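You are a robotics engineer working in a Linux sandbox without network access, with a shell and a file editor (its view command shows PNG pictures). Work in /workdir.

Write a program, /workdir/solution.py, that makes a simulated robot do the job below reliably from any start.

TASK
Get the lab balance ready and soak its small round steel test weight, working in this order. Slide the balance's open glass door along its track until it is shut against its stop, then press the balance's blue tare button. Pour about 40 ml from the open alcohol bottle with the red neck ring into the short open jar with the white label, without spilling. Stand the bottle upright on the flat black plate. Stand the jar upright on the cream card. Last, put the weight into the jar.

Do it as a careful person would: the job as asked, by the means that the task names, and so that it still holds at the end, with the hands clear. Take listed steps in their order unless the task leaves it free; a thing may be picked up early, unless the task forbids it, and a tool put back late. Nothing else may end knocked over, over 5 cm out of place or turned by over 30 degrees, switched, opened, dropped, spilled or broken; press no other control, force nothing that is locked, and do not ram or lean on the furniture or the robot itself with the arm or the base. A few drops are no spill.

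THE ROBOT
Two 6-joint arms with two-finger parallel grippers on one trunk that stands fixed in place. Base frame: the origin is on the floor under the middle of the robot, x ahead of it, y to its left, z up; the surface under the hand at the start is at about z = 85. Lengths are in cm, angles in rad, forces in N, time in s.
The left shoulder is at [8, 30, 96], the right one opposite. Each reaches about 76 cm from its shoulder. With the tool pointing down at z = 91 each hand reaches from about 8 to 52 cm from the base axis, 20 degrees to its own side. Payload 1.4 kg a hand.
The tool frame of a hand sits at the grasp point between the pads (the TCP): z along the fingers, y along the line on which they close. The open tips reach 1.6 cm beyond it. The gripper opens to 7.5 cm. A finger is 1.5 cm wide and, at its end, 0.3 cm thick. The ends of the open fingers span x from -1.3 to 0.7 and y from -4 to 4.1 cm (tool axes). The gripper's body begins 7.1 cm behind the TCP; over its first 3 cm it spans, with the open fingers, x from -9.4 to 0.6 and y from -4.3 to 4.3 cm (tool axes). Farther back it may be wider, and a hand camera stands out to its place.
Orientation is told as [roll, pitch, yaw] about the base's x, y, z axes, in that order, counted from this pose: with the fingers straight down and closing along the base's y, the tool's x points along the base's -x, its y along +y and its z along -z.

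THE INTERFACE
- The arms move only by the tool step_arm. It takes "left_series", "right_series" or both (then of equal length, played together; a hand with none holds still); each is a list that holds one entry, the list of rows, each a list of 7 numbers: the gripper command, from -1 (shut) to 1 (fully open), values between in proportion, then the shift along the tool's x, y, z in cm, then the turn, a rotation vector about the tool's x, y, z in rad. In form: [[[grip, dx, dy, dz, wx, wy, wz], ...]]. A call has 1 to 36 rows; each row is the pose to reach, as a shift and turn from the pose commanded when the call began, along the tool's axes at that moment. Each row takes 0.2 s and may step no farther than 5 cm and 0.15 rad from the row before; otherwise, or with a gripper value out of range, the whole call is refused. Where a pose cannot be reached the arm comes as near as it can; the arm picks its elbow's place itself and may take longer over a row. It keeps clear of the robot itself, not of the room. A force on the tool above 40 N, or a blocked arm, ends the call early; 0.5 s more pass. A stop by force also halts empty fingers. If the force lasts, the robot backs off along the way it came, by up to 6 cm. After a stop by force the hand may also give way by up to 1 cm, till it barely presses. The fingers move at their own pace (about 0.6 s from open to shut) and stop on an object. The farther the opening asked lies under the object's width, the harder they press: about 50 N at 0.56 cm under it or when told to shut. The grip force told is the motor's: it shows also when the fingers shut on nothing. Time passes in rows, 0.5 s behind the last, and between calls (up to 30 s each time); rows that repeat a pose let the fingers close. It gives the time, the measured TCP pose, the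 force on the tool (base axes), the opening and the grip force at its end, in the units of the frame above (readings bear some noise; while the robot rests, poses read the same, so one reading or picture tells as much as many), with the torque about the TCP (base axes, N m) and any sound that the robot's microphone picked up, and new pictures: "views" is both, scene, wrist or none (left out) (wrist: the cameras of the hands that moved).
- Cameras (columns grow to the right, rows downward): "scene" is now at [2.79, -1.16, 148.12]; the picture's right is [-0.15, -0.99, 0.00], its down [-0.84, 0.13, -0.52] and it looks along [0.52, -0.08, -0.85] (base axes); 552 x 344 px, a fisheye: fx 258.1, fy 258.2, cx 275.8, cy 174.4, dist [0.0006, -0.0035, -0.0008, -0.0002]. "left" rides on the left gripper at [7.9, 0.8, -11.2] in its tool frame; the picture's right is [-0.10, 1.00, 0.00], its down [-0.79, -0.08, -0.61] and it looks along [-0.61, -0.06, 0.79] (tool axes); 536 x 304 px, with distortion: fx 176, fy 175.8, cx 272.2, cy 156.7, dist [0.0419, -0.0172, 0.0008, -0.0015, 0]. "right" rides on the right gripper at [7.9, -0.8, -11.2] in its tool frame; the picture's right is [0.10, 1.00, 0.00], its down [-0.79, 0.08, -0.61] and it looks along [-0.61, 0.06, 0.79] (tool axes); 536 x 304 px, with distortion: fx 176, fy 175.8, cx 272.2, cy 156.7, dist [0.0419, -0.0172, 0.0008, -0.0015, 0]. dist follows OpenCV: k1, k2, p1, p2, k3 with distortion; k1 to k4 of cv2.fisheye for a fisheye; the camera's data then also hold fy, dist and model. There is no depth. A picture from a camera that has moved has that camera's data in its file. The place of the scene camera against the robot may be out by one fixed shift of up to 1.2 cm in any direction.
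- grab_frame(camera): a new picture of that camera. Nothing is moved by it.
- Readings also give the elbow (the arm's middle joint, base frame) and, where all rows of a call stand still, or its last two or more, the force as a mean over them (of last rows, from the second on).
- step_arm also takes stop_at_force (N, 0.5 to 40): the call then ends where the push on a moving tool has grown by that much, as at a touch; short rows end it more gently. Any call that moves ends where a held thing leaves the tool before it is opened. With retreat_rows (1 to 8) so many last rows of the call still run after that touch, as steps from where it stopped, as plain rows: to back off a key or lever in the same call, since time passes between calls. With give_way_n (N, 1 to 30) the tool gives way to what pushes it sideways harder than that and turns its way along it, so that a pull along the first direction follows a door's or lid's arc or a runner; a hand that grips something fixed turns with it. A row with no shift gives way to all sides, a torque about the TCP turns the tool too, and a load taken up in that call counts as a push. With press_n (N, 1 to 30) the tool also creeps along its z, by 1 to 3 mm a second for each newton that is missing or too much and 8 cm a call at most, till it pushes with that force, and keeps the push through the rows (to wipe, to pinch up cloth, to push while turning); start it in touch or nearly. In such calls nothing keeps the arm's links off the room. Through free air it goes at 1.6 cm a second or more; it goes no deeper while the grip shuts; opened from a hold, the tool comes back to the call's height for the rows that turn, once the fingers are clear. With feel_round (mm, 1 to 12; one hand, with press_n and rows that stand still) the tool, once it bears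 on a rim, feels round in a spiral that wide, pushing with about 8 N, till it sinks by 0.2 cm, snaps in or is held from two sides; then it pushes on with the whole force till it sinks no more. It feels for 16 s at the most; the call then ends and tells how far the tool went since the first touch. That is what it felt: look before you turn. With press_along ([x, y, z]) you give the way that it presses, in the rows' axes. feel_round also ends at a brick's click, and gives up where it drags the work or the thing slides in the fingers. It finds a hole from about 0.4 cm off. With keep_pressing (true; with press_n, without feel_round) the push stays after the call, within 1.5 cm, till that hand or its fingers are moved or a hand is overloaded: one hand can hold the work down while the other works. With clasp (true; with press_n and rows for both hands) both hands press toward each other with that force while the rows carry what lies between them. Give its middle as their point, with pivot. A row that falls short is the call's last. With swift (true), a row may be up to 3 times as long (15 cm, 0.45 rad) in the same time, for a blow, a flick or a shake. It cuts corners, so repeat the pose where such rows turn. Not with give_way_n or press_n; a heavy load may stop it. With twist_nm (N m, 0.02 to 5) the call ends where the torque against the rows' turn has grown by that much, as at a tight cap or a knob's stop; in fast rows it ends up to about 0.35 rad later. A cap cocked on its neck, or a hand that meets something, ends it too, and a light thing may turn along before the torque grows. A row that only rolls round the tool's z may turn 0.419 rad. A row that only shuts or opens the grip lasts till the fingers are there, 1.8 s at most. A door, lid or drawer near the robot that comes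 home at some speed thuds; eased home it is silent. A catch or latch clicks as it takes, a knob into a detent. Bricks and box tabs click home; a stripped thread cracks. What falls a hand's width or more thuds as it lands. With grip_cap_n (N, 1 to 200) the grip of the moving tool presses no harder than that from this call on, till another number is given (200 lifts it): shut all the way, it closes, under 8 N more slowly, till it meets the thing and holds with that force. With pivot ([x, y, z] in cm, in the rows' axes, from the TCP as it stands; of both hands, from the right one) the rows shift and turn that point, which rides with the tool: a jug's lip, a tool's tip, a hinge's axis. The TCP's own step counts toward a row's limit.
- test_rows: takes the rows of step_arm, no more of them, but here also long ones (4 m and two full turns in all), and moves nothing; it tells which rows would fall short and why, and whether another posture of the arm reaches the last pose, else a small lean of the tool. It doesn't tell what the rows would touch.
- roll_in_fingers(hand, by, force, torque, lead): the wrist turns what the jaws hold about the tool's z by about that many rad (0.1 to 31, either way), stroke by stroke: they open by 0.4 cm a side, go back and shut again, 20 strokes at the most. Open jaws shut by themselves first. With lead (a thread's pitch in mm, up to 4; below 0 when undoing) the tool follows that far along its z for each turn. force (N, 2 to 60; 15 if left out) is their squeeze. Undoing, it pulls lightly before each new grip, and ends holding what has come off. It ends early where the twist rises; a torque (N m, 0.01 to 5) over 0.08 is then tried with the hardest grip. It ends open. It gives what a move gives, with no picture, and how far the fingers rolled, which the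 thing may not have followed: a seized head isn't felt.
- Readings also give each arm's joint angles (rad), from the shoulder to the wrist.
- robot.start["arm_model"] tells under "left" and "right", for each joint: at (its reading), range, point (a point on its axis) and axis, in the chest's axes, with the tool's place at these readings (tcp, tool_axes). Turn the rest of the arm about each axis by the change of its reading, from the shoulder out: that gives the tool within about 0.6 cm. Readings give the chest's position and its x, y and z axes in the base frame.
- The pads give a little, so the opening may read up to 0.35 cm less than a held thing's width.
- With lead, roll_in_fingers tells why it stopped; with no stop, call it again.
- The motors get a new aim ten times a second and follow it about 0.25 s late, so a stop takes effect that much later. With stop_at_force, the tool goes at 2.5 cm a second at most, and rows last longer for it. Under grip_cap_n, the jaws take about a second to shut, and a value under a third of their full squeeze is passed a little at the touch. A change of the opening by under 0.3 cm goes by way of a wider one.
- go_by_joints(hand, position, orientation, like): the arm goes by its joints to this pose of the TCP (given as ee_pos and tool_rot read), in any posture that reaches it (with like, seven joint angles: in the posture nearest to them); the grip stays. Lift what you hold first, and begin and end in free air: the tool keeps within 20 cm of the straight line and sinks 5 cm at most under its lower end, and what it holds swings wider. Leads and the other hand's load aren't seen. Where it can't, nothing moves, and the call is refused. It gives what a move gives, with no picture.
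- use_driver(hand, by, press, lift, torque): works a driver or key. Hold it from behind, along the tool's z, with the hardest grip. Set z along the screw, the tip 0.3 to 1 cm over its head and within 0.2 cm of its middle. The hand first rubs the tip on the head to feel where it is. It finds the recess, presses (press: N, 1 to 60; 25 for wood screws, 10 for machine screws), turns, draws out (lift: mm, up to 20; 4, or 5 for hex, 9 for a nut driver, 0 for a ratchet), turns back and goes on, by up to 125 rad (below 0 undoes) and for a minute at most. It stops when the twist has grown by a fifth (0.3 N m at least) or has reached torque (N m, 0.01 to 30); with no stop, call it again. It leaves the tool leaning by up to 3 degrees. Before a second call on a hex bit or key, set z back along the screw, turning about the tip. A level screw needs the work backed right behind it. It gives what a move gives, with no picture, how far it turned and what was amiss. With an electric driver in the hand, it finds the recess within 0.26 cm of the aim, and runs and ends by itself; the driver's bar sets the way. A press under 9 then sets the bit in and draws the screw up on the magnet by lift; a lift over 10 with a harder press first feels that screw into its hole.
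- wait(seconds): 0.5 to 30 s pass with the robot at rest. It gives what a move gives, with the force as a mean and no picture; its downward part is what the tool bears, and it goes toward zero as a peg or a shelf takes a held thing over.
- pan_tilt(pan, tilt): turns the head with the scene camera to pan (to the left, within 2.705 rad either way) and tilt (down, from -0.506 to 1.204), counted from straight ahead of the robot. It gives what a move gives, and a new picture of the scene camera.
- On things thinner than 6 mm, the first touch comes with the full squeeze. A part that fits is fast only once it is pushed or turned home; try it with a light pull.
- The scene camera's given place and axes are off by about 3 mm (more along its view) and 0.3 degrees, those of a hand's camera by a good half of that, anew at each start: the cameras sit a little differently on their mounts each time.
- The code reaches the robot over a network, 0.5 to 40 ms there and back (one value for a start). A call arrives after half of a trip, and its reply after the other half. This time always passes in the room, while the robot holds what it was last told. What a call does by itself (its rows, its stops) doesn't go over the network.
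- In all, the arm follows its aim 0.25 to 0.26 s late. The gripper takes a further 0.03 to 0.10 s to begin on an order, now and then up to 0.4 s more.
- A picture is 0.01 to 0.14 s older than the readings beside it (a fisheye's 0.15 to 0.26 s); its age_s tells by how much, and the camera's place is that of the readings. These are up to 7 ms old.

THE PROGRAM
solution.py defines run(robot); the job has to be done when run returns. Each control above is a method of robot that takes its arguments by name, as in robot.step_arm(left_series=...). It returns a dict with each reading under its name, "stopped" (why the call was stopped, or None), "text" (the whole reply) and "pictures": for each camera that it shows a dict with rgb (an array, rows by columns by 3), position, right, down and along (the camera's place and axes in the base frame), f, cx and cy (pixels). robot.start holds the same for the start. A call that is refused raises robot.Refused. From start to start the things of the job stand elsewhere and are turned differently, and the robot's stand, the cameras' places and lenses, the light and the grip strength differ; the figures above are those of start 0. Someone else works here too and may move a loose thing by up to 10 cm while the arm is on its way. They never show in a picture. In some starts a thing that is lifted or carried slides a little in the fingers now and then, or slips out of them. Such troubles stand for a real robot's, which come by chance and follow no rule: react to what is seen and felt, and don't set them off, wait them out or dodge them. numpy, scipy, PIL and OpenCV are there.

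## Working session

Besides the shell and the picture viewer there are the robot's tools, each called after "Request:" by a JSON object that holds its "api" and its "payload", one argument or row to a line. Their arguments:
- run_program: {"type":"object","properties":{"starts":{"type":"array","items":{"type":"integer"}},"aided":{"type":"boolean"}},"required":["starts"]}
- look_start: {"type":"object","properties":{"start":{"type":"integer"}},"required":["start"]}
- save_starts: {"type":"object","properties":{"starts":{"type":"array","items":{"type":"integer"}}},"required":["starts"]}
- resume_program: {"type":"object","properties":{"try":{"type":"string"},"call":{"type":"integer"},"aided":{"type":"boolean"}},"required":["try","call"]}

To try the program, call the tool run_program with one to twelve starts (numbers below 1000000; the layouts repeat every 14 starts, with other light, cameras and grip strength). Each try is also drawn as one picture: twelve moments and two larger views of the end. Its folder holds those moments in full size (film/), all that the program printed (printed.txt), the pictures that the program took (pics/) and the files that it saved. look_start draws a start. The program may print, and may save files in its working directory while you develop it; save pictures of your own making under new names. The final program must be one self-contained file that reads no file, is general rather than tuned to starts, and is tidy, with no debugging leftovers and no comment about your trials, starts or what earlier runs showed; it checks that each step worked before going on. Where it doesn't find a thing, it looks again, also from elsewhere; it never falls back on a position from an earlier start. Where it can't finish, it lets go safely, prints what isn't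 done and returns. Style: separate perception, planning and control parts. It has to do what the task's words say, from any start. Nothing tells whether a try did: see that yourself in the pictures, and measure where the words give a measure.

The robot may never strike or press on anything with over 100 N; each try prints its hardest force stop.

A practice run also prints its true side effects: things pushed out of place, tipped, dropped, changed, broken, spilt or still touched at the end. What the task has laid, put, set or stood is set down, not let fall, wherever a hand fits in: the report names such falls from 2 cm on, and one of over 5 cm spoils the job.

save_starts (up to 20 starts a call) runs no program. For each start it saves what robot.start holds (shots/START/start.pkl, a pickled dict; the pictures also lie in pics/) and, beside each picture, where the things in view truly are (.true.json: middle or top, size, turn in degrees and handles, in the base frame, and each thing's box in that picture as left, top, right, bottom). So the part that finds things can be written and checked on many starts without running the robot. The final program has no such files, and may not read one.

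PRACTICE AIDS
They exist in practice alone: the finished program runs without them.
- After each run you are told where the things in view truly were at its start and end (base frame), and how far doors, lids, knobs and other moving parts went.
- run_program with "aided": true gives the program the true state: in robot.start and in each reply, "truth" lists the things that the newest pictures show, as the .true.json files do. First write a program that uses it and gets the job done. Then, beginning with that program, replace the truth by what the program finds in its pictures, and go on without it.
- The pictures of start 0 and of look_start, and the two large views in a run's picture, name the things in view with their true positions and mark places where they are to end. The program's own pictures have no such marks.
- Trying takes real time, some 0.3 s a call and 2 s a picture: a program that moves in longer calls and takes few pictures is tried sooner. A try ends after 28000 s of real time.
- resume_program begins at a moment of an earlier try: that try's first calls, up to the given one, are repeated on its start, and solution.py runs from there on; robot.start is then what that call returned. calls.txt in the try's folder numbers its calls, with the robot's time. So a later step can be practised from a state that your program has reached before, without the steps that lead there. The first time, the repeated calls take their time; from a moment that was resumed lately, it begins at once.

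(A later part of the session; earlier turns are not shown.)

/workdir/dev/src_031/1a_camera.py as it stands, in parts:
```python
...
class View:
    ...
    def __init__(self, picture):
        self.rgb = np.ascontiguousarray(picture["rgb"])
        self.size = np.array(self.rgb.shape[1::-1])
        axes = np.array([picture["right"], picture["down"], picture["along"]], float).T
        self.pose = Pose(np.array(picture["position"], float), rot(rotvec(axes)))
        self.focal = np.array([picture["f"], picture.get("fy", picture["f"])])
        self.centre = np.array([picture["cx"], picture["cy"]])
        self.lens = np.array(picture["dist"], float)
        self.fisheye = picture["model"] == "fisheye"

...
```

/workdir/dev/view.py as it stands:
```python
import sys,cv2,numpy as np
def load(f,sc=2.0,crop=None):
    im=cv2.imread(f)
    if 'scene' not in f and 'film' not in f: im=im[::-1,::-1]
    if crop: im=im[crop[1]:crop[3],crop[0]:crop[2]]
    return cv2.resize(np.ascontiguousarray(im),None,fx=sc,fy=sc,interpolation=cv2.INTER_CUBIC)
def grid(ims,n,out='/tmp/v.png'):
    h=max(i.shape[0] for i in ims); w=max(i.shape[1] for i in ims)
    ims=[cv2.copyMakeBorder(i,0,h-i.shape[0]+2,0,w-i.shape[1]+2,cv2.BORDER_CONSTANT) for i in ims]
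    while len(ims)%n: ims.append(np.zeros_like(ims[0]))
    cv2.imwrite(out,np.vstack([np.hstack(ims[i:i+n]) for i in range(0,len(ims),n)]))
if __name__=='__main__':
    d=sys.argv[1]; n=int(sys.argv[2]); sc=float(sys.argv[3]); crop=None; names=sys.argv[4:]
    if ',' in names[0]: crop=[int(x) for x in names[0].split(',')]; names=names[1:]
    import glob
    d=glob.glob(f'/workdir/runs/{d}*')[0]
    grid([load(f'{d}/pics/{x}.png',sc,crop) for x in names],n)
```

Request:
{"api": "run_program", "payload": {
  "starts": [137,138,139,140,141,142,143,144,145,146,147,148]
}}

```text
start 137: the program ran to its end; ended at 407 s after 241 calls; force stops 0; side effects: none; picture: runs/034_start137/film.png
truly, at the start (base frame, cm): lab balance side door middle [75.1, 5.9, 104.2], slid to 10.8 (shut 0.0, open 10.8); alcohol bottle middle [66.1, -10.3, 91.4], turned 131.0 degrees; nozzle tip jar middle [51.0, 25.3, 89.4], turned 151.0 degrees; black shim plate middle [49.0, -12.5, 85.1], turned -36.0 degrees; lot card middle [52.2, 9.5, 85.0], turned 175.0 degrees; test weight middle [50.8, 46.0, 86.8], turned 51.0 degrees; nozzle tip middle [55.0, -32.0, 86.5], turned -90.0 degrees; nozzle tip middle [55.0, -35.0, 86.5], turned -90.0 degrees; nozzle tip middle [55.0, -38.0, 86.5], turned -90.0 degrees; nozzle tip middle [55.0, -41.0, 86.5], turned -90.0 degrees; lab beaker middle [61.0, -20.0, 89.7], turned -90.0 degrees; sponge middle [66.0, -36.0, 86.6]; lid middle [80.0, -20.0, 85.8], turned -90.0 degrees; degreaser spray bottle middle [82.0, -42.0, 96.2], turned 110.0 degrees
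truly, at the end (base frame, cm): lab balance side door middle [69.7, 15.2, 104.2], slid to 0.0 (shut 0.0, open 10.8); lab balance tare button middle [67.4, 27.6, 91.1], slid to -0.0 (shut 0.0, open 0.2); alcohol bottle middle [49.1, -12.7, 91.7], turned 120.0 degrees; nozzle tip jar middle [52.2, 9.6, 89.4], turned 133.0 degrees; black shim plate middle [49.0, -12.5, 85.1], turned -36.0 degrees; lot card middle [52.2, 9.5, 85.0], turned 175.0 degrees; test weight middle [52.2, 9.5, 87.2], turned 4.0 degrees; nozzle tip middle [55.0, -41.0, 86.5], turned -90.0 degrees; nozzle tip middle [55.0, -38.0, 86.5], turned -90.0 degrees; nozzle tip middle [55.0, -35.0, 86.5], turned -90.0 degrees; nozzle tip middle [55.0, -32.0, 86.5], turned -90.0 degrees
truly, parts that move: lab balance side door slides from 0 (shut) to 108 (open) mm: 108 at the start, -0 to 108 on the way, 0 at the end; lab balance tare button slides from 0 (shut) to 2 (open) mm: -0 at the start, -0 to 2 on the way, -0 at the end; printer power switch turns from 0 (shut) to 90 (open) degrees: 90 at the start, 90 to 90 on the way, 90 at the end; white print button slides from 0 (shut) to 4 (open) mm: -0 at the start, -0 to -0 on the way, -0 at the end; curing box drawer slides from 0 (shut) to 160 (open) mm: 0 at the start, 0 to 0 on the way, 0 at the end; curing time dial turns from 0 (shut) to 180 (open) degrees: 0 at the start, 0 to 0 on the way, 0 at the end

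start 138: the program ran to its end; ended at 470 s after 284 calls; force stops 0; side effects: none; picture: runs/034_start138/film.png
truly, at the start (base frame, cm): lab balance side door middle [80.1, -9.1, 104.2], slid to 10.8 (shut 0.0, open 10.8); lab balance tare button middle [72.4, 12.6, 91.1], slid to -0.0 (shut 0.0, open 0.2); alcohol bottle middle [71.2, -21.9, 91.4], turned 10.0 degrees; nozzle tip jar middle [55.4, 14.3, 89.4], turned -89.0 degrees; black shim plate middle [57.9, -22.6, 85.1], turned 172.0 degrees; lot card middle [58.4, -2.8, 85.0], turned -107.0 degrees; test weight middle [61.5, 26.0, 86.8], turned 177.0 degrees; nozzle tip middle [60.0, -47.0, 86.5], turned -90.0 degrees; lab beaker middle [66.0, -35.0, 89.7], turned -90.0 degrees; nozzle tip middle [60.0, -50.0, 86.5], turned -90.0 degrees; nozzle tip middle [60.0, -53.0, 86.5], turned -90.0 degrees; nozzle tip middle [60.0, -56.0, 86.5], turned -90.0 degrees; pre-inked stamp middle [60.0, 60.0, 88.7], turned -90.0 degrees; sponge middle [71.0, -51.0, 86.6]; curing box cord middle [80.8, 34.4, 85.8]
truly, at the end (base frame, cm): lab balance side door middle [74.7, 0.2, 104.2], slid to 0.0 (shut 0.0, open 10.8); lab balance tare button middle [72.4, 12.6, 91.1], slid to -0.0 (shut 0.0, open 0.2); alcohol bottle middle [58.4, -22.6, 91.7], turned 16.0 degrees; nozzle tip jar middle [58.3, -3.0, 89.4], turned -103.0 degrees; black shim plate middle [57.9, -22.6, 85.1], turned 172.0 degrees; lot card middle [58.4, -2.8, 85.0], turned -107.0 degrees; test weight middle [58.4, -3.2, 87.2], turned 149.0 degrees
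truly, parts that move: lab balance side door slides from 0 (shut) to 108 (open) mm: 108 at the start, -0 to 108 on the way, 0 at the end; lab balance tare button slides from 0 (shut) to 2 (open) mm: -0 at the start, -0 to 2 on the way, -0 at the end; printer power switch turns from 0 (shut) to 90 (open) degrees: 90 at the start, 90 to 90 on the way, 90 at the end; white print button slides from 0 (shut) to 4 (open) mm: -0 at the start, -0 to -0 on the way, -0 at the end; purple start button slides from 0 (shut) to 4 (open) mm: -0 at the start, -0 to -0 on the way, -0 at the end; curing box drawer slides from 0 (shut) to 160 (open) mm: 0 at the start, 0 to 0 on the way, 0 at the end; curing time dial turns from 0 (shut) to 180 (open) degrees: 0 at the start, 0 to 0 on the way, 0 at the end

start 139: the program ran to its end; ended at 384 s after 223 calls; force stops 0; side effects: none; picture: runs/034_start139/film.png
truly, at the start (base frame, cm): lab balance side door middle [57.3, -56.0, 104.2], slid to 10.8 (shut 0.0, open 10.8); alcohol bottle middle [43.6, -53.7, 91.4], turned -134.0 degrees; nozzle tip jar middle [53.8, -30.8, 89.4], turned 108.0 degrees; black shim plate middle [32.3, -49.3, 85.1], turned 0.0 degrees; lot card middle [40.2, -39.8, 85.0], turned 173.0 degrees; test weight middle [63.4, -10.3, 86.8], turned -179.0 degrees; balance pan middle [69.8, -48.3, 94.3], turned 165.0 degrees; lab beaker middle [29.0, -64.3, 89.7], turned -135.0 degrees; lab balance middle [70.5, -45.8, 100.5], turned 165.0 degrees
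truly, at the end (base frame, cm): lab balance side door middle [60.1, -45.6, 104.2], slid to 0.0 (shut 0.0, open 10.8); lab balance tare button middle [67.2, -35.2, 91.1], slid to -0.0 (shut 0.0, open 0.2); alcohol bottle middle [32.5, -49.6, 91.7], turned -155.0 degrees; nozzle tip jar middle [40.2, -39.6, 89.4], turned 84.0 degrees; black shim plate middle [32.3, -49.3, 85.1], turned 0.0 degrees; lot card middle [40.2, -39.8, 85.0], turned 173.0 degrees; test weight middle [40.4, -39.6, 87.2], turned 151.0 degrees; lab beaker middle [29.0, -64.3, 89.7], turned -135.0 degrees; nozzle tip middle [16.3, -68.6, 86.5], turned -135.0 degrees; nozzle tip middle [14.1, -70.7, 86.5], turned -135.0 degrees; nozzle tip middle [12.0, -72.8, 86.5], turned -135.0 degrees; nozzle tip middle [9.9, -75.0, 86.5], turned -135.0 degrees; sponge middle [21.2, -79.2, 86.6]; lid middle [42.4, -77.8, 85.8], turned -135.0 degrees
truly, parts that move: lab balance side door slides from 0 (shut) to 108 (open) mm: 108 at the start, -0 to 108 on the way, 0 at the end; white print button slides from 0 (shut) to 4 (open) mm: -0 at the start, -0 to -0 on the way, -0 at the end; printer power switch turns from 0 (shut) to 90 (open) degrees: 90 at the start, 90 to 90 on the way, 90 at the end; lab balance tare button slides from 0 (shut) to 2 (open) mm: -0 at the start, -0 to 2 on the way, -0 at the end; curing box drawer slides from 0 (shut) to 160 (open) mm: 0 at the start, 0 to 0 on the way, 0 at the end

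start 140: the program ran to its end; ended at 438 s after 253 calls; force stops 0; side effects: test weight on the floor; picture: runs/034_start140/film.png
truly, at the start (base frame, cm): lab balance side door middle [70.1, 0.9, 104.2], slid to 10.8 (shut 0.0, open 10.8); alcohol bottle middle [55.9, -15.9, 91.4], turned 14.0 degrees; nozzle tip jar middle [49.6, 17.3, 89.4], turned -38.0 degrees; black shim plate middle [48.3, -8.5, 85.1], turned -114.0 degrees; lot card middle [45.3, 6.9, 85.0], turned -70.0 degrees; test weight middle [43.1, 34.9, 86.8], turned 108.0 degrees; lab beaker middle [56.0, -25.0, 89.7], turned -90.0 degrees; nozzle tip middle [50.0, -46.0, 86.5], turned -90.0 degrees; sponge middle [61.0, -41.0, 86.6]; curing box cord middle [70.8, 44.4, 85.8]; lid middle [75.0, -25.0, 85.8], turned -90.0 degrees; curing box plug middle [75.8, 40.0, 90.2], turned -90.0 degrees; balance pan middle [73.6, 15.2, 94.3], turned -150.0 degrees; lab balance middle [72.3, 17.5, 100.5], turned -150.0 degrees; degreaser spray bottle middle [77.0, -47.0, 96.2], turned 110.0 degrees; pre-inked stamp middle [50.0, 70.0, 88.7], turned -90.0 degrees
truly, at the end (base frame, cm): lab balance side door middle [64.7, 10.2, 104.2], slid to 0.0 (shut 0.0, open 10.8); lab balance tare button middle [62.4, 22.6, 91.1], slid to -0.0 (shut 0.0, open 0.2); alcohol bottle middle [48.6, -8.8, 91.7], turned 32.0 degrees; nozzle tip jar middle [45.3, 6.9, 89.4], turned -51.0 degrees; black shim plate middle [48.3, -8.5, 85.1], turned -114.0 degrees; lot card middle [45.3, 6.9, 85.0], turned -70.0 degrees; nozzle tip middle [50.0, -46.0, 86.5], turned -90.0 degrees; nozzle tip middle [50.0, -43.0, 86.5], turned -90.0 degrees; nozzle tip middle [50.0, -40.0, 86.5], turned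 -90.0 degrees; nozzle tip middle [50.0, -37.0, 86.5], turned -90.0 degrees; pre-inked stamp middle [50.0, 70.0, 88.7], turned -90.0 degrees
truly, parts that move: lab balance side door slides from 0 (shut) to 108 (open) mm: 108 at the start, -0 to 108 on the way, 0 at the end; white print button slides from 0 (shut) to 4 (open) mm: -0 at the start, -0 to -0 on the way, -0 at the end; printer power switch turns from 0 (shut) to 90 (open) degrees: 90 at the start, 90 to 90 on the way, 90 at the end; lab balance tare button slides from 0 (shut) to 2 (open) mm: -0 at the start, -0 to 2 on the way, -0 at the end; purple start button slides from 0 (shut) to 4 (open) mm: -0 at the start, -0 to -0 on the way, -0 at the end; curing box drawer slides from 0 (shut) to 160 (open) mm: 0 at the start, 0 to 0 on the way, 0 at the end
Stopped, as the weight cannot be found. Not done: put the weight into the jar; check the result.

start 141: the program ran to its end; ended at 428 s after 256 calls; force stops 0; side effects: none; picture: runs/034_start141/film.png
truly, at the start (base frame, cm): lab balance side door middle [75.1, -4.1, 104.2], slid to 10.8 (shut 0.0, open 10.8); alcohol bottle middle [66.4, -15.8, 91.4], turned 99.0 degrees; nozzle tip jar middle [58.0, 14.0, 89.4], turned -90.0 degrees; black shim plate middle [51.9, -16.8, 85.1], turned -112.0 degrees; lot card middle [48.7, 9.3, 85.0], turned -80.0 degrees; test weight middle [50.7, 29.8, 86.8], turned -45.0 degrees; lab beaker middle [61.0, -30.0, 89.7], turned -90.0 degrees; nozzle tip middle [55.0, -48.0, 86.5], turned -90.0 degrees; nozzle tip middle [55.0, -51.0, 86.5], turned -90.0 degrees; sponge middle [66.0, -46.0, 86.6]; curing box cord middle [75.8, 39.4, 85.8]; pre-inked stamp middle [55.0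, 65.0, 88.7], turned -90.0 degrees; curing box plug middle [80.8, 35.0, 90.2], turned -90.0 degrees; lid middle [80.0, -30.0, 85.8], turned -90.0 degrees; balance pan middle [78.6, 10.2, 94.3], turned -150.0 degrees
truly, at the end (base frame, cm): lab balance side door middle [69.7, 5.2, 104.2], slid to 0.0 (shut 0.0, open 10.8); lab balance tare button middle [67.4, 17.6, 91.1], slid to -0.0 (shut 0.0, open 0.2); alcohol bottle middle [52.1, -16.8, 91.7], turned 103.0 degrees; nozzle tip jar middle [48.7, 9.2, 89.4], turned -89.0 degrees; black shim plate middle [51.9, -16.8, 85.1], turned -112.0 degrees; lot card middle [48.7, 9.3, 85.0], turned -80.0 degrees; test weight middle [48.8, 9.2, 87.2], turned -64.0 degrees; nozzle tip middle [55.0, -51.0, 86.5], turned -90.0 degrees; nozzle tip middle [55.0, -48.0, 86.5], turned -90.0 degrees; nozzle tip middle [55.0, -45.0, 86.5], turned -90.0 degrees; nozzle tip middle [55.0, -42.0, 86.5], turned -90.0 degrees; pre-inked stamp middle [55.0, 65.0, 88.7], turned -90.0 degrees
truly, parts that move: lab balance side door slides from 0 (shut) to 108 (open) mm: 108 at the start, -0 to 108 on the way, 0 at the end; white print button slides from 0 (shut) to 4 (open) mm: -0 at the start, -0 to -0 on the way, -0 at the end; printer power switch turns from 0 (shut) to 90 (open) degrees: 90 at the start, 90 to 90 on the way, 90 at the end; lab balance tare button slides from 0 (shut) to 2 (open) mm: -0 at the start, -0 to 2 on the way, -0 at the end; purple start button slides from 0 (shut) to 4 (open) mm: -0 at the start, -0 to -0 on the way, -0 at the end; curing box drawer slides from 0 (shut) to 160 (open) mm: 0 at the start, 0 to 0 on the way, 0 at the end; degreaser spray bottle trigger turns from 0 (shut) to 20 (open)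 degrees: -0 at the start, -0 to -0 on the way, -0 at the end

start 142: the program ran to its end; ended at 461 s after 281 calls; force stops 0; side effects: none; picture: runs/034_start142/film.png
truly, at the start (base frame, cm): lab balance side door middle [75.1, -9.1, 104.2], slid to 10.8 (shut 0.0, open 10.8); lab balance tare button middle [67.4, 12.6, 91.1], slid to -0.0 (shut 0.0, open 0.2); alcohol bottle middle [66.1, -24.0, 91.4], turned -95.0 degrees; nozzle tip jar middle [51.5, 14.0, 89.4], turned -101.0 degrees; black shim plate middle [56.1, -25.7, 85.1], turned -171.0 degrees; lot card middle [50.4, -4.1, 85.0], turned 5.0 degrees; test weight middle [53.5, 26.1, 86.8], turned -176.0 degrees; lab beaker middle [61.0, -35.0, 89.7], turned -90.0 degrees; nozzle tip middle [55.0, -47.0, 86.5], turned -90.0 degrees; nozzle tip middle [55.0, -50.0, 86.5], turned -90.0 degrees; nozzle tip middle [55.0, -53.0, 86.5], turned -90.0 degrees; nozzle tip middle [55.0, -56.0, 86.5], turned -90.0 degrees; sponge middle [66.0, -51.0, 86.6]; pre-inked stamp middle [55.0, 60.0, 88.7], turned -90.0 degrees; curing box cord middle [75.8, 34.4, 85.8]; curing box plug middle [80.8, 30.0, 90.2], turned -90.0 degrees
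truly, at the end (base frame, cm): lab balance side door middle [69.7, 0.2, 104.2], slid to 0.0 (shut 0.0, open 10.8); lab balance tare button middle [67.4, 12.6, 91.1], slid to -0.0 (shut 0.0, open 0.2); alcohol bottle middle [56.5, -25.9, 91.7], turned -80.0 degrees; nozzle tip jar middle [50.3, -4.1, 89.4], turned -116.0 degrees; black shim plate middle [56.1, -25.7, 85.1], turned -171.0 degrees; lot card middle [50.4, -4.0, 85.0], turned 5.0 degrees; test weight middle [50.6, -4.7, 87.2], turned 137.0 degrees; nozzle tip middle [55.0, -50.0, 86.5], turned -90.0 degrees; nozzle tip middle [55.0, -53.0, 86.5], turned -90.0 degrees; nozzle tip middle [55.0, -47.0, 86.5], turned -90.0 degrees; pre-inked stamp middle [55.0, 60.0, 88.7], turned -90.0 degrees
truly, parts that move: lab balance side door slides from 0 (shut) to 108 (open) mm: 108 at the start, -0 to 108 on the way, 0 at the end; lab balance tare button slides from 0 (shut) to 2 (open) mm: -0 at the start, -0 to 2 on the way, -0 at the end; white print button slides from 0 (shut) to 4 (open) mm: -0 at the start, -0 to -0 on the way, -0 at the end; printer power switch turns from 0 (shut) to 90 (open) degrees: 90 at the start, 90 to 90 on the way, 90 at the end; purple start button slides from 0 (shut) to 4 (open) mm: -0 at the start, -0 to -0 on the way, -0 at the end; curing box drawer slides from 0 (shut) to 160 (open) mm: 0 at the start, 0 to 0 on the way, 0 at the end; curing time dial turns from 0 (shut) to 180 (open) degrees: 0 at the start, 0 to 0 on the way, 0 at the end

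start 143: the program ran to its end; ended at 430 s after 255 calls; force stops 0; side effects: none; picture: runs/034_start143/film.png
truly, at the start (base frame, cm): lab balance side door middle [70.1, 0.9, 104.2], slid to 10.8 (shut 0.0, open 10.8); alcohol bottle middle [48.9, -6.6, 91.4], turned 63.0 degrees; nozzle tip jar middle [45.5, 17.4, 89.4], turned -99.0 degrees; black shim plate middle [45.4, -20.8, 85.1], turned -138.0 degrees; lot card middle [45.1, 5.7, 85.0], turned 50.0 degrees; test weight middle [43.7, 37.2, 86.8], turned -104.0 degrees; nozzle tip middle [50.0, -43.0, 86.5], turned -90.0 degrees; lab beaker middle [56.0, -25.0, 89.7], turned -90.0 degrees; nozzle tip middle [50.0, -46.0, 86.5], turned -90.0 degrees; sponge middle [61.0, -41.0, 86.6]; curing box cord middle [70.8, 44.4, 85.8]; lid middle [75.0, -25.0, 85.8], turned -90.0 degrees; curing box plug middle [75.8, 40.0, 90.2], turned -90.0 degrees; balance pan middle [73.6, 15.2, 94.3], turned -150.0 degrees; lab balance middle [72.3, 17.5, 100.5], turned -150.0 degrees; degreaser spray bottle middle [77.0, -47.0, 96.2], turned 110.0 degrees
truly, at the end (base frame, cm): lab balance side door middle [64.7, 10.2, 104.2], slid to 0.0 (shut 0.0, open 10.8); lab balance tare button middle [62.4, 22.6, 91.1], slid to -0.0 (shut 0.0, open 0.2); alcohol bottle middle [45.6, -21.1, 91.7], turned 52.0 degrees; nozzle tip jar middle [45.0, 5.7, 89.4], turned -113.0 degrees; black shim plate middle [45.4, -20.8, 85.1], turned -138.0 degrees; lot card middle [45.1, 5.7, 85.0], turned 50.0 degrees; test weight middle [45.2, 5.6, 87.2], turned -167.0 degrees; nozzle tip middle [50.0, -46.0, 86.5], turned -90.0 degrees; nozzle tip middle [50.0, -43.0, 86.5], turned -90.0 degrees; nozzle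 tip middle [50.0, -40.0, 86.5], turned -90.0 degrees; nozzle tip middle [50.0, -37.0, 86.5], turned -90.0 degrees; pre-inked stamp middle [50.0, 70.0, 88.7], turned -90.0 degrees
truly, parts that move: lab balance side door slides from 0 (shut) to 108 (open) mm: 108 at the start, -0 to 108 on the way, 0 at the end; white print button slides from 0 (shut) to 4 (open) mm: -0 at the start, -0 to -0 on the way, -0 at the end; printer power switch turns from 0 (shut) to 90 (open) degrees: 90 at the start, 90 to 90 on the way, 90 at the end; lab balance tare button slides from 0 (shut) to 2 (open) mm: -0 at the start, -0 to 2 on the way, -0 at the end; purple start button slides from 0 (shut) to 4 (open) mm: -0 at the start, -0 to -0 on the way, -0 at the end; curing box drawer slides from 0 (shut) to 160 (open) mm: 0 at the start, 0 to 0 on the way, 0 at the end; degreaser spray bottle trigger turns from 0 (shut) to 20 (open) degrees: -0 at the start, -0 to -0 on the way, -0 at the end

start 144: the program ran to its end; ended at 396 s after 232 calls; force stops 0; side effects: none; picture: runs/034_start144/film.png
truly, at the start (base frame, cm): lab balance side door middle [75.1, 5.9, 104.2], slid to 10.8 (shut 0.0, open 10.8); alcohol bottle middle [63.8, -10.8, 91.4], turned -30.0 degrees; nozzle tip jar middle [50.5, 32.3, 89.4], turned -52.0 degrees; black shim plate middle [56.5, -4.2, 85.1], turned -155.0 degrees; lot card middle [50.4, 7.2, 85.0], turned 175.0 degrees; nozzle tip middle [55.0, -32.0, 86.5], turned -90.0 degrees; nozzle tip middle [55.0, -35.0, 86.5], turned -90.0 degrees; nozzle tip middle [55.0, -38.0, 86.5], turned -90.0 degrees; nozzle tip middle [55.0, -41.0, 86.5], turned -90.0 degrees; lab beaker middle [61.0, -20.0, 89.7], turned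 -90.0 degrees; sponge middle [66.0, -36.0, 86.6]; lid middle [80.0, -20.0, 85.8], turned -90.0 degrees; degreaser spray bottle middle [82.0, -42.0, 96.2], turned 110.0 degrees
truly, at the end (base frame, cm): lab balance side door middle [69.7, 15.2, 104.2], slid to 0.0 (shut 0.0, open 10.8); lab balance tare button middle [67.4, 27.6, 91.1], slid to -0.0 (shut 0.0, open 0.2); alcohol bottle middle [56.7, -4.7, 91.7], turned -29.0 degrees; nozzle tip jar middle [50.2, 7.4, 89.4], turned -82.0 degrees; black shim plate middle [56.5, -4.2, 85.1], turned -155.0 degrees; lot card middle [50.4, 7.2, 85.0], turned 175.0 degrees; test weight middle [50.5, 7.9, 87.2], turned -127.0 degrees; nozzle tip middle [55.0, -41.0, 86.5], turned -90.0 degrees; nozzle tip middle [55.0, -38.0, 86.5], turned -90.0 degrees; nozzle tip middle [55.0, -35.0, 86.5], turned -90.0 degrees
truly, parts that move: lab balance side door slides from 0 (shut) to 108 (open) mm: 108 at the start, -0 to 108 on the way, 0 at the end; lab balance tare button slides from 0 (shut) to 2 (open) mm: -0 at the start, -0 to 2 on the way, -0 at the end; white print button slides from 0 (shut) to 4 (open) mm: -0 at the start, -0 to -0 on the way, -0 at the end; printer power switch turns from 0 (shut) to 90 (open) degrees: 90 at the start, 90 to 90 on the way, 90 at the end; curing box drawer slides from 0 (shut) to 160 (open) mm: 0 at the start, 0 to 0 on the way, 0 at the end

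start 145: the program ran to its end; ended at 428 s after 256 calls; force stops 0; side effects: none; picture: runs/034_start145/film.png
truly, at the start (base frame, cm): lab balance side door middle [75.1, -4.1, 104.2], slid to 10.8 (shut 0.0, open 10.8); lab balance tare button middle [67.4, 17.6, 91.1], slid to -0.0 (shut 0.0, open 0.2); alcohol bottle middle [66.3, -16.6, 91.4], turned 157.0 degrees; nozzle tip jar middle [53.7, 11.8, 89.4], turned 158.0 degrees; black shim plate middle [56.2, -20.2, 85.1], turned 154.0 degrees; lot card middle [55.0, 2.0, 85.0], turned -90.0 degrees; test weight middle [49.4, 26.0, 86.8], turned 64.0 degrees; lab beaker middle [61.0, -30.0, 89.7], turned -90.0 degrees; nozzle tip middle [55.0, -48.0, 86.5], turned -90.0 degrees; nozzle tip middle [55.0, -51.0, 86.5], turned -90.0 degrees; sponge middle [66.0, -46.0, 86.6]; curing box cord middle [75.8, 39.4, 85.8]; pre-inked stamp middle [55.0, 65.0, 88.7], turned -90.0 degrees; lid middle [80.0, -30.0, 85.8], turned -90.0 degrees; curing box plug middle [80.8, 35.0, 90.2], turned -90.0 degrees; balance pan middle [78.6, 10.2, 94.3], turned -150.0 degrees
truly, at the end (base frame, cm): lab balance side door middle [69.7, 5.2, 104.2], slid to 0.0 (shut 0.0, open 10.8); lab balance tare button middle [67.4, 17.6, 91.1], slid to -0.0 (shut 0.0, open 0.2); alcohol bottle middle [56.6, -20.3, 91.7], turned 164.0 degrees; nozzle tip jar middle [54.9, 1.9, 89.4], turned 150.0 degrees; black shim plate middle [56.2, -20.2, 85.1], turned 154.0 degrees; lot card middle [55.0, 2.0, 85.0], turned -90.0 degrees; test weight middle [55.0, 1.6, 87.2], turned 38.0 degrees; nozzle tip middle [55.0, -51.0, 86.5], turned -90.0 degrees; nozzle tip middle [55.0, -48.0, 86.5], turned -90.0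 degrees; nozzle tip middle [55.0, -45.0, 86.5], turned -90.0 degrees; nozzle tip middle [55.0, -42.0, 86.5], turned -90.0 degrees; pre-inked stamp middle [55.0, 65.0, 88.7], turned -90.0 degrees
truly, parts that move: lab balance side door slides from 0 (shut) to 108 (open) mm: 108 at the start, -0 to 108 on the way, 0 at the end; lab balance tare button slides from 0 (shut) to 2 (open) mm: -0 at the start, -0 to 2 on the way, -0 at the end; printer power switch turns from 0 (shut) to 90 (open) degrees: 90 at the start, 90 to 90 on the way, 90 at the end; white print button slides from 0 (shut) to 4 (open) mm: -0 at the start, -0 to -0 on the way, -0 at the end; purple start button slides from 0 (shut) to 4 (open) mm: -0 at the start, -0 to -0 on the way, -0 at the end; curing box drawer slides from 0 (shut) to 160 (open) mm: 0 at the start, 0 to 0 on the way, 0 at the end

start 146: the program ran to its end; ended at 404 s after 246 calls; force stops 0; side effects: none; picture: runs/034_start146/film.png
truly, at the start (base frame, cm): lab balance side door middle [75.1, -4.1, 104.2], slid to 10.8 (shut 0.0, open 10.8); lab balance tare button middle [67.4, 17.6, 91.1], slid to -0.0 (shut 0.0, open 0.2); alcohol bottle middle [60.1, -12.3, 91.4], turned -18.0 degrees; nozzle tip jar middle [53.1, 12.0, 89.4], turned 67.0 degrees; black shim plate middle [56.8, -17.3, 85.1], turned 157.0 degrees; lot card middle [49.4, 1.6, 85.0], turned 78.0 degrees; test weight middle [55.4, 29.5, 86.8], turned -42.0 degrees; lab beaker middle [61.0, -30.0, 89.7], turned -90.0 degrees; nozzle tip middle [55.0, -48.0, 86.5], turned -90.0 degrees; nozzle tip middle [55.0, -51.0, 86.5], turned -90.0 degrees; sponge middle [66.0, -46.0, 86.6]; curing box cord middle [75.8,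 39.4, 85.8]; pre-inked stamp middle [55.0, 65.0, 88.7], turned -90.0 degrees; lid middle [80.0, -30.0, 85.8], turned -90.0 degrees; curing box plug middle [80.8, 35.0, 90.2], turned -90.0 degrees; balance pan middle [78.6, 10.2, 94.3], turned -150.0 degrees
truly, at the end (base frame, cm): lab balance side door middle [69.7, 5.2, 104.2], slid to 0.0 (shut 0.0, open 10.8); lab balance tare button middle [67.4, 17.6, 91.1], slid to -0.0 (shut 0.0, open 0.2); alcohol bottle middle [57.3, -17.7, 91.7], turned -23.0 degrees; nozzle tip jar middle [49.3, 1.7, 89.4], turned 54.0 degrees; black shim plate middle [56.8, -17.3, 85.1], turned 157.0 degrees; lot card middle [49.4, 1.6, 85.0], turned 78.0 degrees; test weight middle [49.2, 1.7, 87.2], turned -75.0 degrees; nozzle tip middle [55.0, -51.0, 86.5], turned -90.0 degrees; nozzle tip middle [55.0, -48.0, 86.5], turned -90.0 degrees; nozzle tip middle [55.0, -45.0, 86.5], turned -90.0 degrees; nozzle tip middle [55.0, -42.0, 86.5], turned -90.0 degrees; pre-inked stamp middle [55.0, 65.0, 88.7], turned -90.0 degrees
truly, parts that move: lab balance side door slides from 0 (shut) to 108 (open) mm: 108 at the start, -0 to 108 on the way, 0 at the end; lab balance tare button slides from 0 (shut) to 2 (open) mm: -0 at the start, -0 to 2 on the way, -0 at the end; printer power switch turns from 0 (shut) to 90 (open) degrees: 90 at the start, 90 to 90 on the way, 90 at the end; white print button slides from 0 (shut) to 4 (open) mm: -0 at the start, -0 to -0 on the way, -0 at the end; purple start button slides from 0 (shut) to 4 (open) mm: -0 at the start, -0 to -0 on the way, -0 at the end; curing box drawer slides from 0 (shut) to 160 (open) mm: 0 at the start, 0 to 0 on the way, 0 at the end; curing time dial turns from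 0 (shut) to 180 (open) degrees: 0 at the start, 0 to 0 on the way, 0 at the end

start 147: the program ran to its end; ended at 443 s after 261 calls; force stops 0; side effects: none; picture: runs/034_start147/film.png
truly, at the start (base frame, cm): lab balance side door middle [75.1, -14.1, 104.2], slid to 10.8 (shut 0.0, open 10.8); lab balance tare button middle [67.4, 7.6, 91.1], slid to -0.0 (shut 0.0, open 0.2); alcohol bottle middle [59.5, -27.9, 91.4], turned 87.0 degrees; nozzle tip jar middle [48.1, 3.0, 89.4], turned -170.0 degrees; black shim plate middle [50.1, -29.6, 85.1], turned 47.0 degrees; lot card middle [51.3, -14.5, 85.0], turned -106.0 degrees; test weight middle [51.2, 16.9, 86.8], turned 105.0 degrees; lab beaker middle [61.0, -40.0, 89.7], turned -90.0 degrees; nozzle tip middle [55.0, -52.0, 86.5], turned -90.0 degrees; nozzle tip middle [55.0, -55.0, 86.5], turned -90.0 degrees; pre-inked stamp middle [55.0, 55.0, 88.7], turned -90.0 degrees; nozzle tip middle [55.0, -58.0, 86.5], turned -90.0 degrees; nozzle tip middle [55.0, -61.0, 86.5], turned -90.0 degrees; curing box cord middle [75.8, 29.4, 85.8]; sponge middle [66.0, -56.0, 86.6]; curing box plug middle [80.8, 25.0, 90.2], turned -90.0 degrees
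truly, at the end (base frame, cm): lab balance side door middle [69.7, -4.8, 104.2], slid to 0.0 (shut 0.0, open 10.8); alcohol bottle middle [50.4, -29.7, 91.7], turned 85.0 degrees; nozzle tip jar middle [51.3, -15.0, 89.4], turned -180.0 degrees; black shim plate middle [50.1, -29.6, 85.1], turned 47.0 degrees; lot card middle [51.3, -14.5, 85.0], turned -106.0 degrees; test weight middle [50.3, -15.6, 87.2], turned 82.0 degrees; pre-inked stamp middle [55.0, 55.0, 88.7], turned -90.0 degrees; nozzle tip middle [55.0, -52.0, 86.5], turned -90.0 degrees
truly, parts that move: lab balance side door slides from 0 (shut) to 108 (open) mm: 108 at the start, -0 to 108 on the way, 0 at the end; lab balance tare button slides from 0 (shut) to 2 (open) mm: -0 at the start, -0 to 2 on the way, -0 at the end; white print button slides from 0 (shut) to 4 (open) mm: -0 at the start, -0 to -0 on the way, -0 at the end; printer power switch turns from 0 (shut) to 90 (open) degrees: 90 at the start, 90 to 90 on the way, 90 at the end; purple start button slides from 0 (shut) to 4 (open) mm: -0 at the start, -0 to -0 on the way, -0 at the end; curing box drawer slides from 0 (shut) to 160 (open) mm: 0 at the start, 0 to 0 on the way, 0 at the end

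start 148: the program ran to its end; ended at 429 s after 264 calls; force stops 0; side effects: none; picture: runs/034_start148/film.png
truly, at the start (base frame, cm): lab balance side door middle [75.1, 0.9, 104.2], slid to 10.8 (shut 0.0, open 10.8); alcohol bottle middle [65.8, -11.1, 91.4], turned -122.0 degrees; nozzle tip jar middle [53.9, 18.6, 89.4], turned -47.0 degrees; black shim plate middle [50.7, -13.8, 85.1], turned -32.0 degrees; lot card middle [50.1, 7.3, 85.0], turned -157.0 degrees; lab beaker middle [61.0, -25.0, 89.7], turned -90.0 degrees; nozzle tip middle [55.0, -46.0, 86.5], turned -90.0 degrees; sponge middle [66.0, -41.0, 86.6]; curing box cord middle [75.8, 44.4, 85.8]; lid middle [80.0, -25.0, 85.8], turned -90.0 degrees; curing box plug middle [80.8, 40.0, 90.2], turned -90.0 degrees; balance pan middle [78.6, 15.2, 94.3], turned -150.0 degrees; pre-inked stamp middle [55.0, 70.0, 88.7], turned -90.0 degrees; lab balance middle [77.3, 17.5, 100.5], turned -150.0 degrees
truly, at the end (base frame, cm): lab balance side door middle [69.7, 10.2, 104.2], slid to 0.0 (shut 0.0, open 10.8); lab balance tare button middle [67.4, 22.6, 91.1], slid to -0.0 (shut 0.0, open 0.2); alcohol bottle middle [50.8, -14.2, 91.7], turned -132.0 degrees; nozzle tip jar middle [50.0, 7.3, 89.4], turned -61.0 degrees; black shim plate middle [50.7, -13.8, 85.1], turned -32.0 degrees; lot card middle [50.1, 7.3, 85.0], turned -157.0 degrees; test weight middle [50.1, 7.4, 87.2], turned -105.0 degrees; nozzle tip middle [55.0, -46.0, 86.5], turned -90.0 degrees; nozzle tip middle [55.0, -43.0, 86.5], turned -90.0 degrees; nozzle tip middle [55.0, -40.0, 86.5], turned -90.0 degrees; nozzle tip middle [55.0, -37.0, 86.5], turned -90.0 degrees; pre-inked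 stamp middle [55.0, 70.0, 88.7], turned -90.0 degrees
truly, parts that move: lab balance side door slides from 0 (shut) to 108 (open) mm: 108 at the start, -0 to 108 on the way, 0 at the end; white print button slides from 0 (shut) to 4 (open) mm: -0 at the start, -0 to -0 on the way, -0 at the end; printer power switch turns from 0 (shut) to 90 (open) degrees: 90 at the start, 90 to 90 on the way, 90 at the end; lab balance tare button slides from 0 (shut) to 2 (open) mm: -0 at the start, -0 to 2 on the way, -0 at the end; purple start button slides from 0 (shut) to 4 (open) mm: -0 at the start, -0 to -0 on the way, -0 at the end; curing box drawer slides from 0 (shut) to 160 (open) mm: 0 at the start, 0 to 0 on the way, 0 at the end
```

```bash
cd /workdir; tail -48 runs/034_start140/calls.txt | awk '{printf "%s:%s:%s ", $1,$2,substr($4,1,4)}'; echo; ls runs/034_start140/pics/*.png | tail -26 | xargs -n1 basename | tr '\n' ' '; cat > dev/P.py <<'E'
# P.py RUN ncols scale first last : the raw pics of a clean run -> /tmp/v.png
import sys,glob,os,cv2,json,numpy as np
from view import grid
d=glob.glob('/workdir/runs/'+sys.argv[1])[0]; sc=float(sys.argv[3]); ims=[]
for f in sorted(glob.glob(d+'/pics/*.png')):
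    b=os.path.basename(f); i=int(b[:3])
    if int(sys.argv[4])<=i<=int(sys.argv[5]):
        im=cv2.imread(f); im=im if 'scene' in b else im[::-1,::-1]
        im=cv2.resize(np.ascontiguousarray(im),None,fx=sc,fy=sc,interpolation=cv2.INTER_CUBIC)
        cv2.putText(im,b[:-4]+' '+str(np.round(json.load(open(f[:-3]+'json'))['position'],0)),(4,14),0,.45,(0,255,255),1,cv2.LINE_AA); ims.append(im)
grid(ims,int(sys.argv[2]))
E
```

```text
206:346.7:step 207:348.1:step 208:348.1:grab 209:350.4:step 210:350.4:grab 211:352.8:step 212:354.2:step 213:354.2:grab 214:358.5:step 215:360.5:step 216:360.5:grab 217:363.4:step 218:363.5:grab 219:366.6:step 220:367.8:wait 221:370.4:step 222:374.5:step 223:375.6:pan_ 224:377.6:pan_ 225:379.8:pan_ 226:381.8:pan_ 227:383.7:pan_ 228:387.2:step 229:387.3:grab 230:390.7:step 231:390.7:grab 232:394.7:step 233:394.7:grab 234:398.5:step 235:398.6:grab 236:402.5:step 237:402.5:grab 238:405.8:step 239:405.8:grab 240:410.2:step 241:414.8:step 242:414.8:grab 243:417.7:step 244:417.7:grab 245:421.2:step 246:421.2:grab 247:424.4:step 248:424.5:grab 249:427.7:step 250:427.7:grab 251:431.3:step 252:431.4:grab 253:437.9:step 
231_left.png 232_scene.png 234_left.png 236_left.png 240_left.png 242_left.png 245_left.png 249_left.png 251_left.png 256_scene.png 257_scene.png 258_scene.png 259_scene.png 260_scene.png 262_left.png 264_left.png 266_left.png 268_left.png 270_left.png 273_left.png 276_right.png 278_right.png 280_right.png 282_right.png 285_right.png 287_right.png 
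```

```bash
cd /workdir/dev; python3 P.py 034_start140 3 1 231 257
```

```text
(no output)
```

View /tmp/v.png

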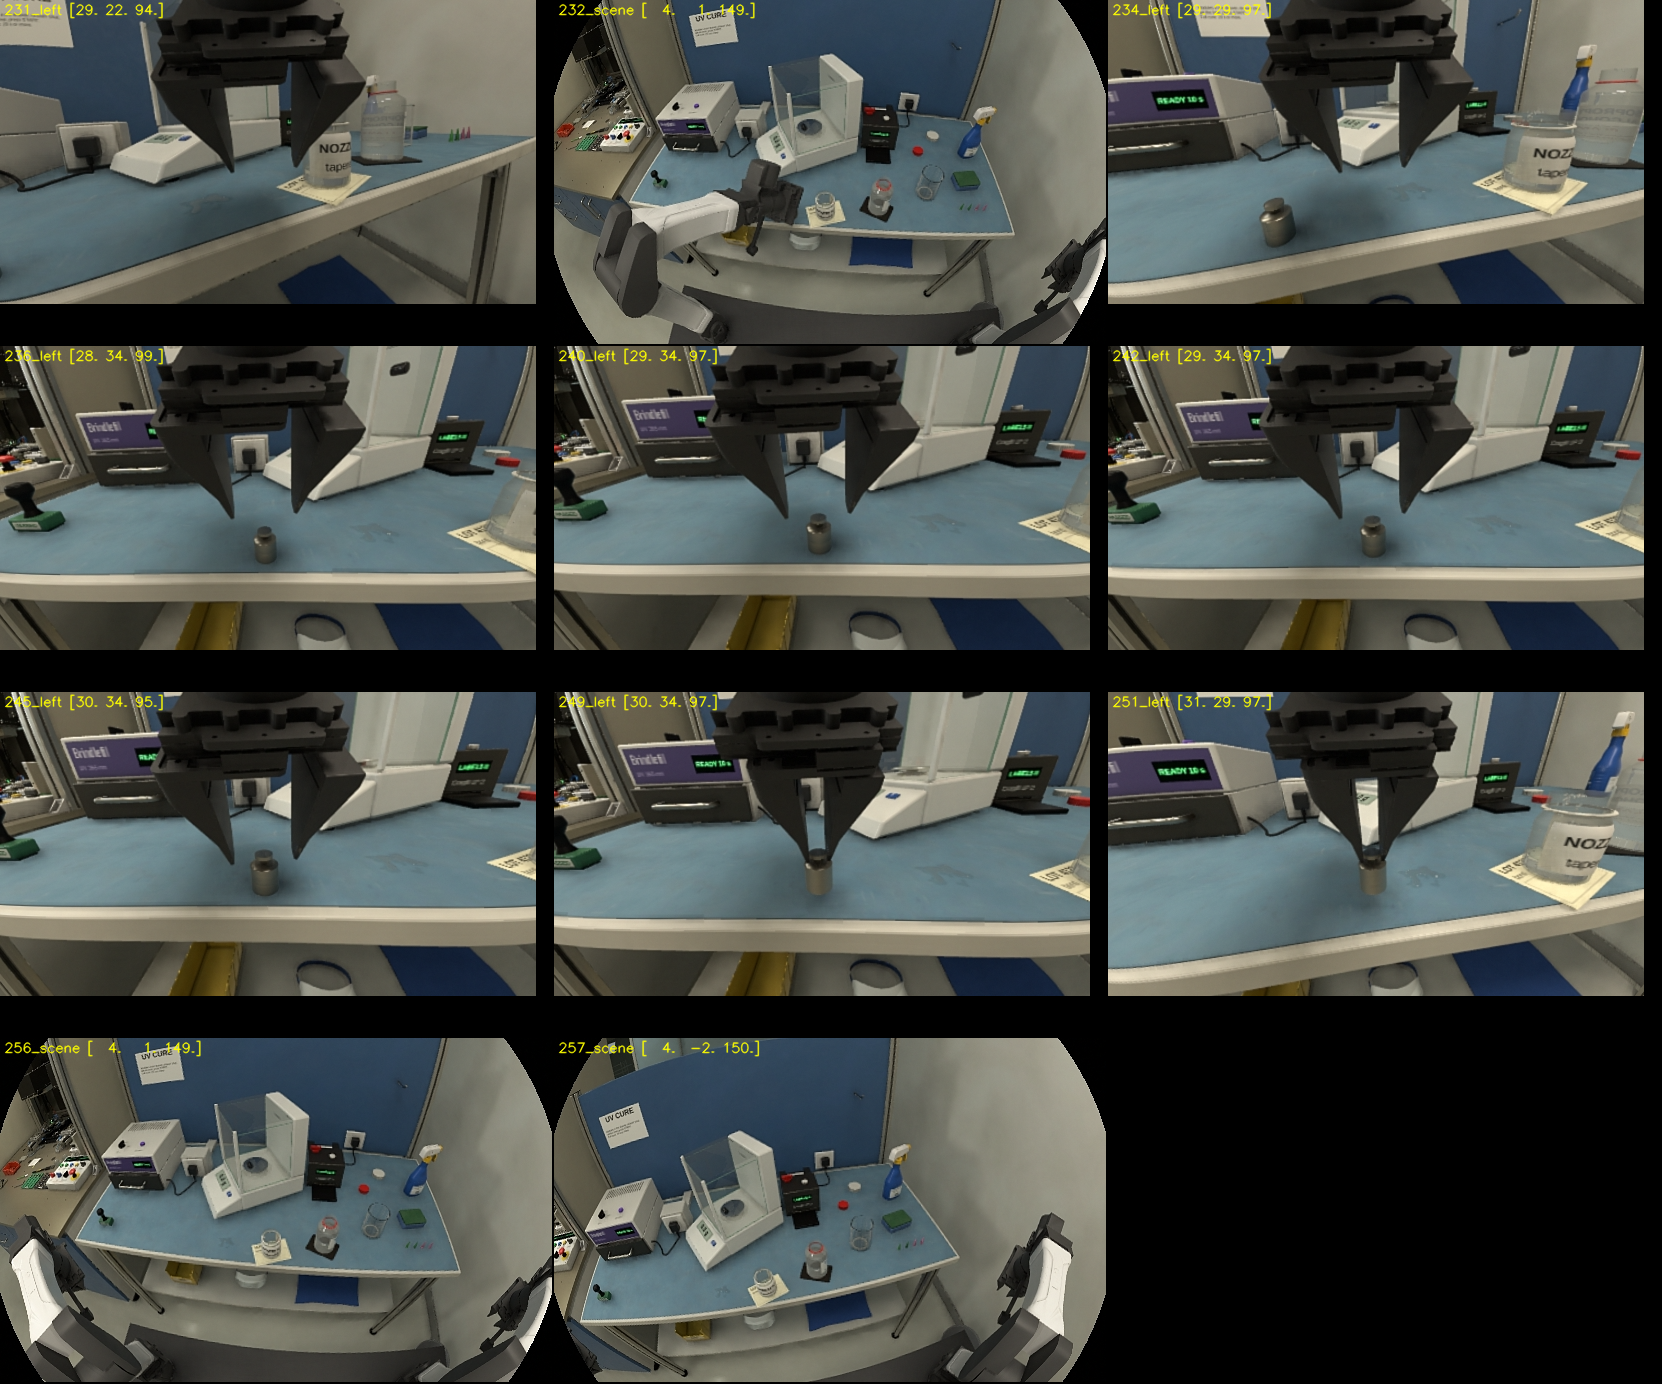

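```bash
cd /workdir/runs; grep -l "left the\|leaves\|slipped\|no longer" */log.txt | tr '\n' ' '; echo; grep -h "!!" */log.txt | grep -v "click\|_push_door" | sed -E 's/^ *[0-9]+ //; s/:[0-9]+//g' | cut -c1-150 | sed -E 's/[0-9.]+/N/g' | sort | uniq -c | sort -rn | head -20; echo; for f in $(grep -l "soak.*recover\|INSPECT" 02[0-8]_*/log.txt 031*/log.txt); do echo == $f; grep -B3 -m1 "!! soak" $f | cut -c1-210; grep -m2 "find weight.*True\|INSPECT" $f | cut -c1-170; done 2>/dev/null | head -70
```

```text
014_start11/log.txt 019_start11/log.txt 020_start14/log.txt 021_start27/log.txt 024_start17/log.txt 024_start23/log.txt 028_start101/log.txt 
     11 !! soak/_dip/align None ['stops so far: N']
      6 !! stand/set_down/align None ['stops so far: N']
      6 !! stand/set_down None ['stops so far: N']
      3 !! soak/holding/travel None ['stops so far: N']
      3 !! soak/holding/_grip/align None ['stops so far: N']
      3 !! soak/_dip/travel None ['stops so far: N']
      3 !! soak/_dip None ['stops so far: N']
      2 !! stand/set_down/align stopped in row N (right hand): the arm was blocked; the commanded pose is now the measured one ['stops so far: N', 'stopped in
      2 !! soak/holding/_grip None ['stops so far: N']
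      2 !! pour/travel stopped in row N (left hand): the held thing left the tool; the commanded pose is now the measured one ['stopped in row N (left hand)
      1 !! withdraw/travel stopped in row N (left hand): the held thing left the tool; the commanded pose is now the measured one ['stopped in row N (left han
      1 !! stand_down/withdraw/travel stopped in row N (left hand): the held thing left the tool; the commanded pose is now the measured one ['stopped in row 
      1 !! stand_down/withdraw/travel None ['stops so far: N']
      1 !! stand/_tv/travel None ['heard: thud']
      1 !! soak/stand/travel stopped in row N (left hand): the held thing left the tool; the commanded pose is now the measured one ['stopped in row N (left h
      1 !! soak/holding/ready/withdraw/travel None ['stops so far: N']
      1 !! soak/holding None ['stops so far: N']
      1 !! soak/_dip/travel stopped in row N (left hand): the held thing left the tool; the commanded pose is now the measured one ['stopped in row N (left ha
      1 !! soak/_dip/travel stopped in row N (left hand): the held thing left the tool; the commanded pose is now the measured one ['stopped in row N (left 
      1 !! recover stopped in row N (right hand): the held thing left the tool; the commanded pose is now the measured one ['heard: thud', 'stopped in row N (

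== 020_start1/log.txt
  6   find weight scene True None [50.82 29.25 85.  ] 0.0 [0.74 1.  ]
171   find weight scene True [50.82 29.61 85.  ] [49.07 22.88 85.  ] 0.0 [0.77 1.  ]
== 020_start11/log.txt
  6   find weight scene True None [50.7  45.64 85.  ] 0.0 [0.81 1.  ]
167   find weight scene True [50.79 46.05 85.  ] [50.78 46.04 85.  ] 0.0 [0.86 1.  ]
== 020_start14/log.txt
148   align True [-0.02 -0.03  0.01] [-0.   -0.04  0.01]
151 soak/holding/_grip:2012 L wei+82 car+96 bal?85 but+88 kno+98 | d 0.05 0.0 | tilt 0.7 z 1.78 true 1 err [ 0.13  0.22 -0.02] | car[0.2 0.2]
153 soak/_dip:2238/travel/confirm L wei+81 car+97 jar+56 bot?81 | d 0.10 0.1 | tilt 0.2 z 2.42 true 1 err [0.22 0.13 0.02] | car[0.2 0.2] jar[0.3 0.1]
154 !! soak/_dip:2238/travel stopped in row 10 (left hand): the held thing left the tool; the commanded pose is now the measured one ['stopped in row 10 (left hand): the held thing left the tool; the commanded 
  6   find weight scene True None [42.99 34.15 85.  ] 0.0 [0.87 1.  ]
 77   find weight scene True [43.13 34.86 85.  ] [42.21 32.17 85.  ] 0.0 [0.66 1.  ]
== 021_start41/log.txt
  6   find weight scene True None [ 63.47 -10.79  85.  ] 0.0 [0.67 1.  ]
132   find weight scene True [ 63.35 -10.43  85.  ] [ 60.76 -14.95  85.  ] 0.0 [0.84 1.  ]
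== 024_start17/log.txt
  6   find weight scene True None [44.96 37.26 85.  ] 0.0 [0.83 1.  ]
 27   find weight scene True [44.46 37.29 85.  ] [43.96 37.15 85.  ] 0.0 [0.81 1.  ]
== 024_start23/log.txt
191   align True [-0.09 -0.    0.01] [-0.01  0.16 -0.1 ]
194 soak/stand:2209/holding/_grip:2022 L jar+55 car+98 pla+93 bal+84 bot+57 bea+70 | d 0.09 0.1 | tilt 0.8 z 2.51 true 1 err [ 0.12  0.2  -0.09] | car[0.4 0.1] pla[ 0.6 -0.1] bot[0.4 0.1]
196 soak/stand:2218/travel/confirm L jar+58 car+99 pla+96 bal+90 bot+70 bea+59 kno+92 | d 0.12 0.1 | tilt 1.0 z 2.75 true 1 err [ 0.25  0.08 -0.15] | car[0.4 0.1] pla[ 0.6 -0.1] bot[0.4 0.1]
197 !! soak/stand:2218/travel stopped in row 8 (left hand): the held thing left the tool; the commanded pose is now the measured one ['stopped in row 8 (left hand): the held thing left the tool; the commanded p
  6   find weight scene True None [51.32 31.79 85.  ] 0.0 [0.78 1.  ]
 30   find weight scene True [47.89 30.44 85.  ] [47.85 30.69 86.2 ] 1.2 [0.82 1.  ]
== 027_start1/log.txt
  6   find weight scene True None [50.91 29.33 85.  ] 0.0 [0.77 1.  ]
234   find weight left True [53.51 17.53 85.  ] [53.52 17.53 85.  ] 0.0 [0.87 1.  ]
== 027_start12/log.txt
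  6   find weight scene True None [61.72 26.6  85.  ] 0.0 [0.76 1.  ]
245   find weight left True [55.82 11.   85.  ] [55.83 11.   85.  ] 0.0 [0.86 1.  ]
== 027_start4/log.txt
  6   find weight scene True None [47.53 41.61 85.  ] 0.0 [0.83 1.  ]
221   find weight left True [53.22 26.58 85.  ] [53.26 26.57 85.  ] 0.0 [0.84 1.  ]
== 031_start117/log.txt
  6   find weight scene True None [50.12 25.57 85.  ] 0.0 [0.8 1. ]
220   find weight left True [49.7  25.95 85.  ] [48.54 26.03 85.  ] 0.0 [0.91 1.  ]
```

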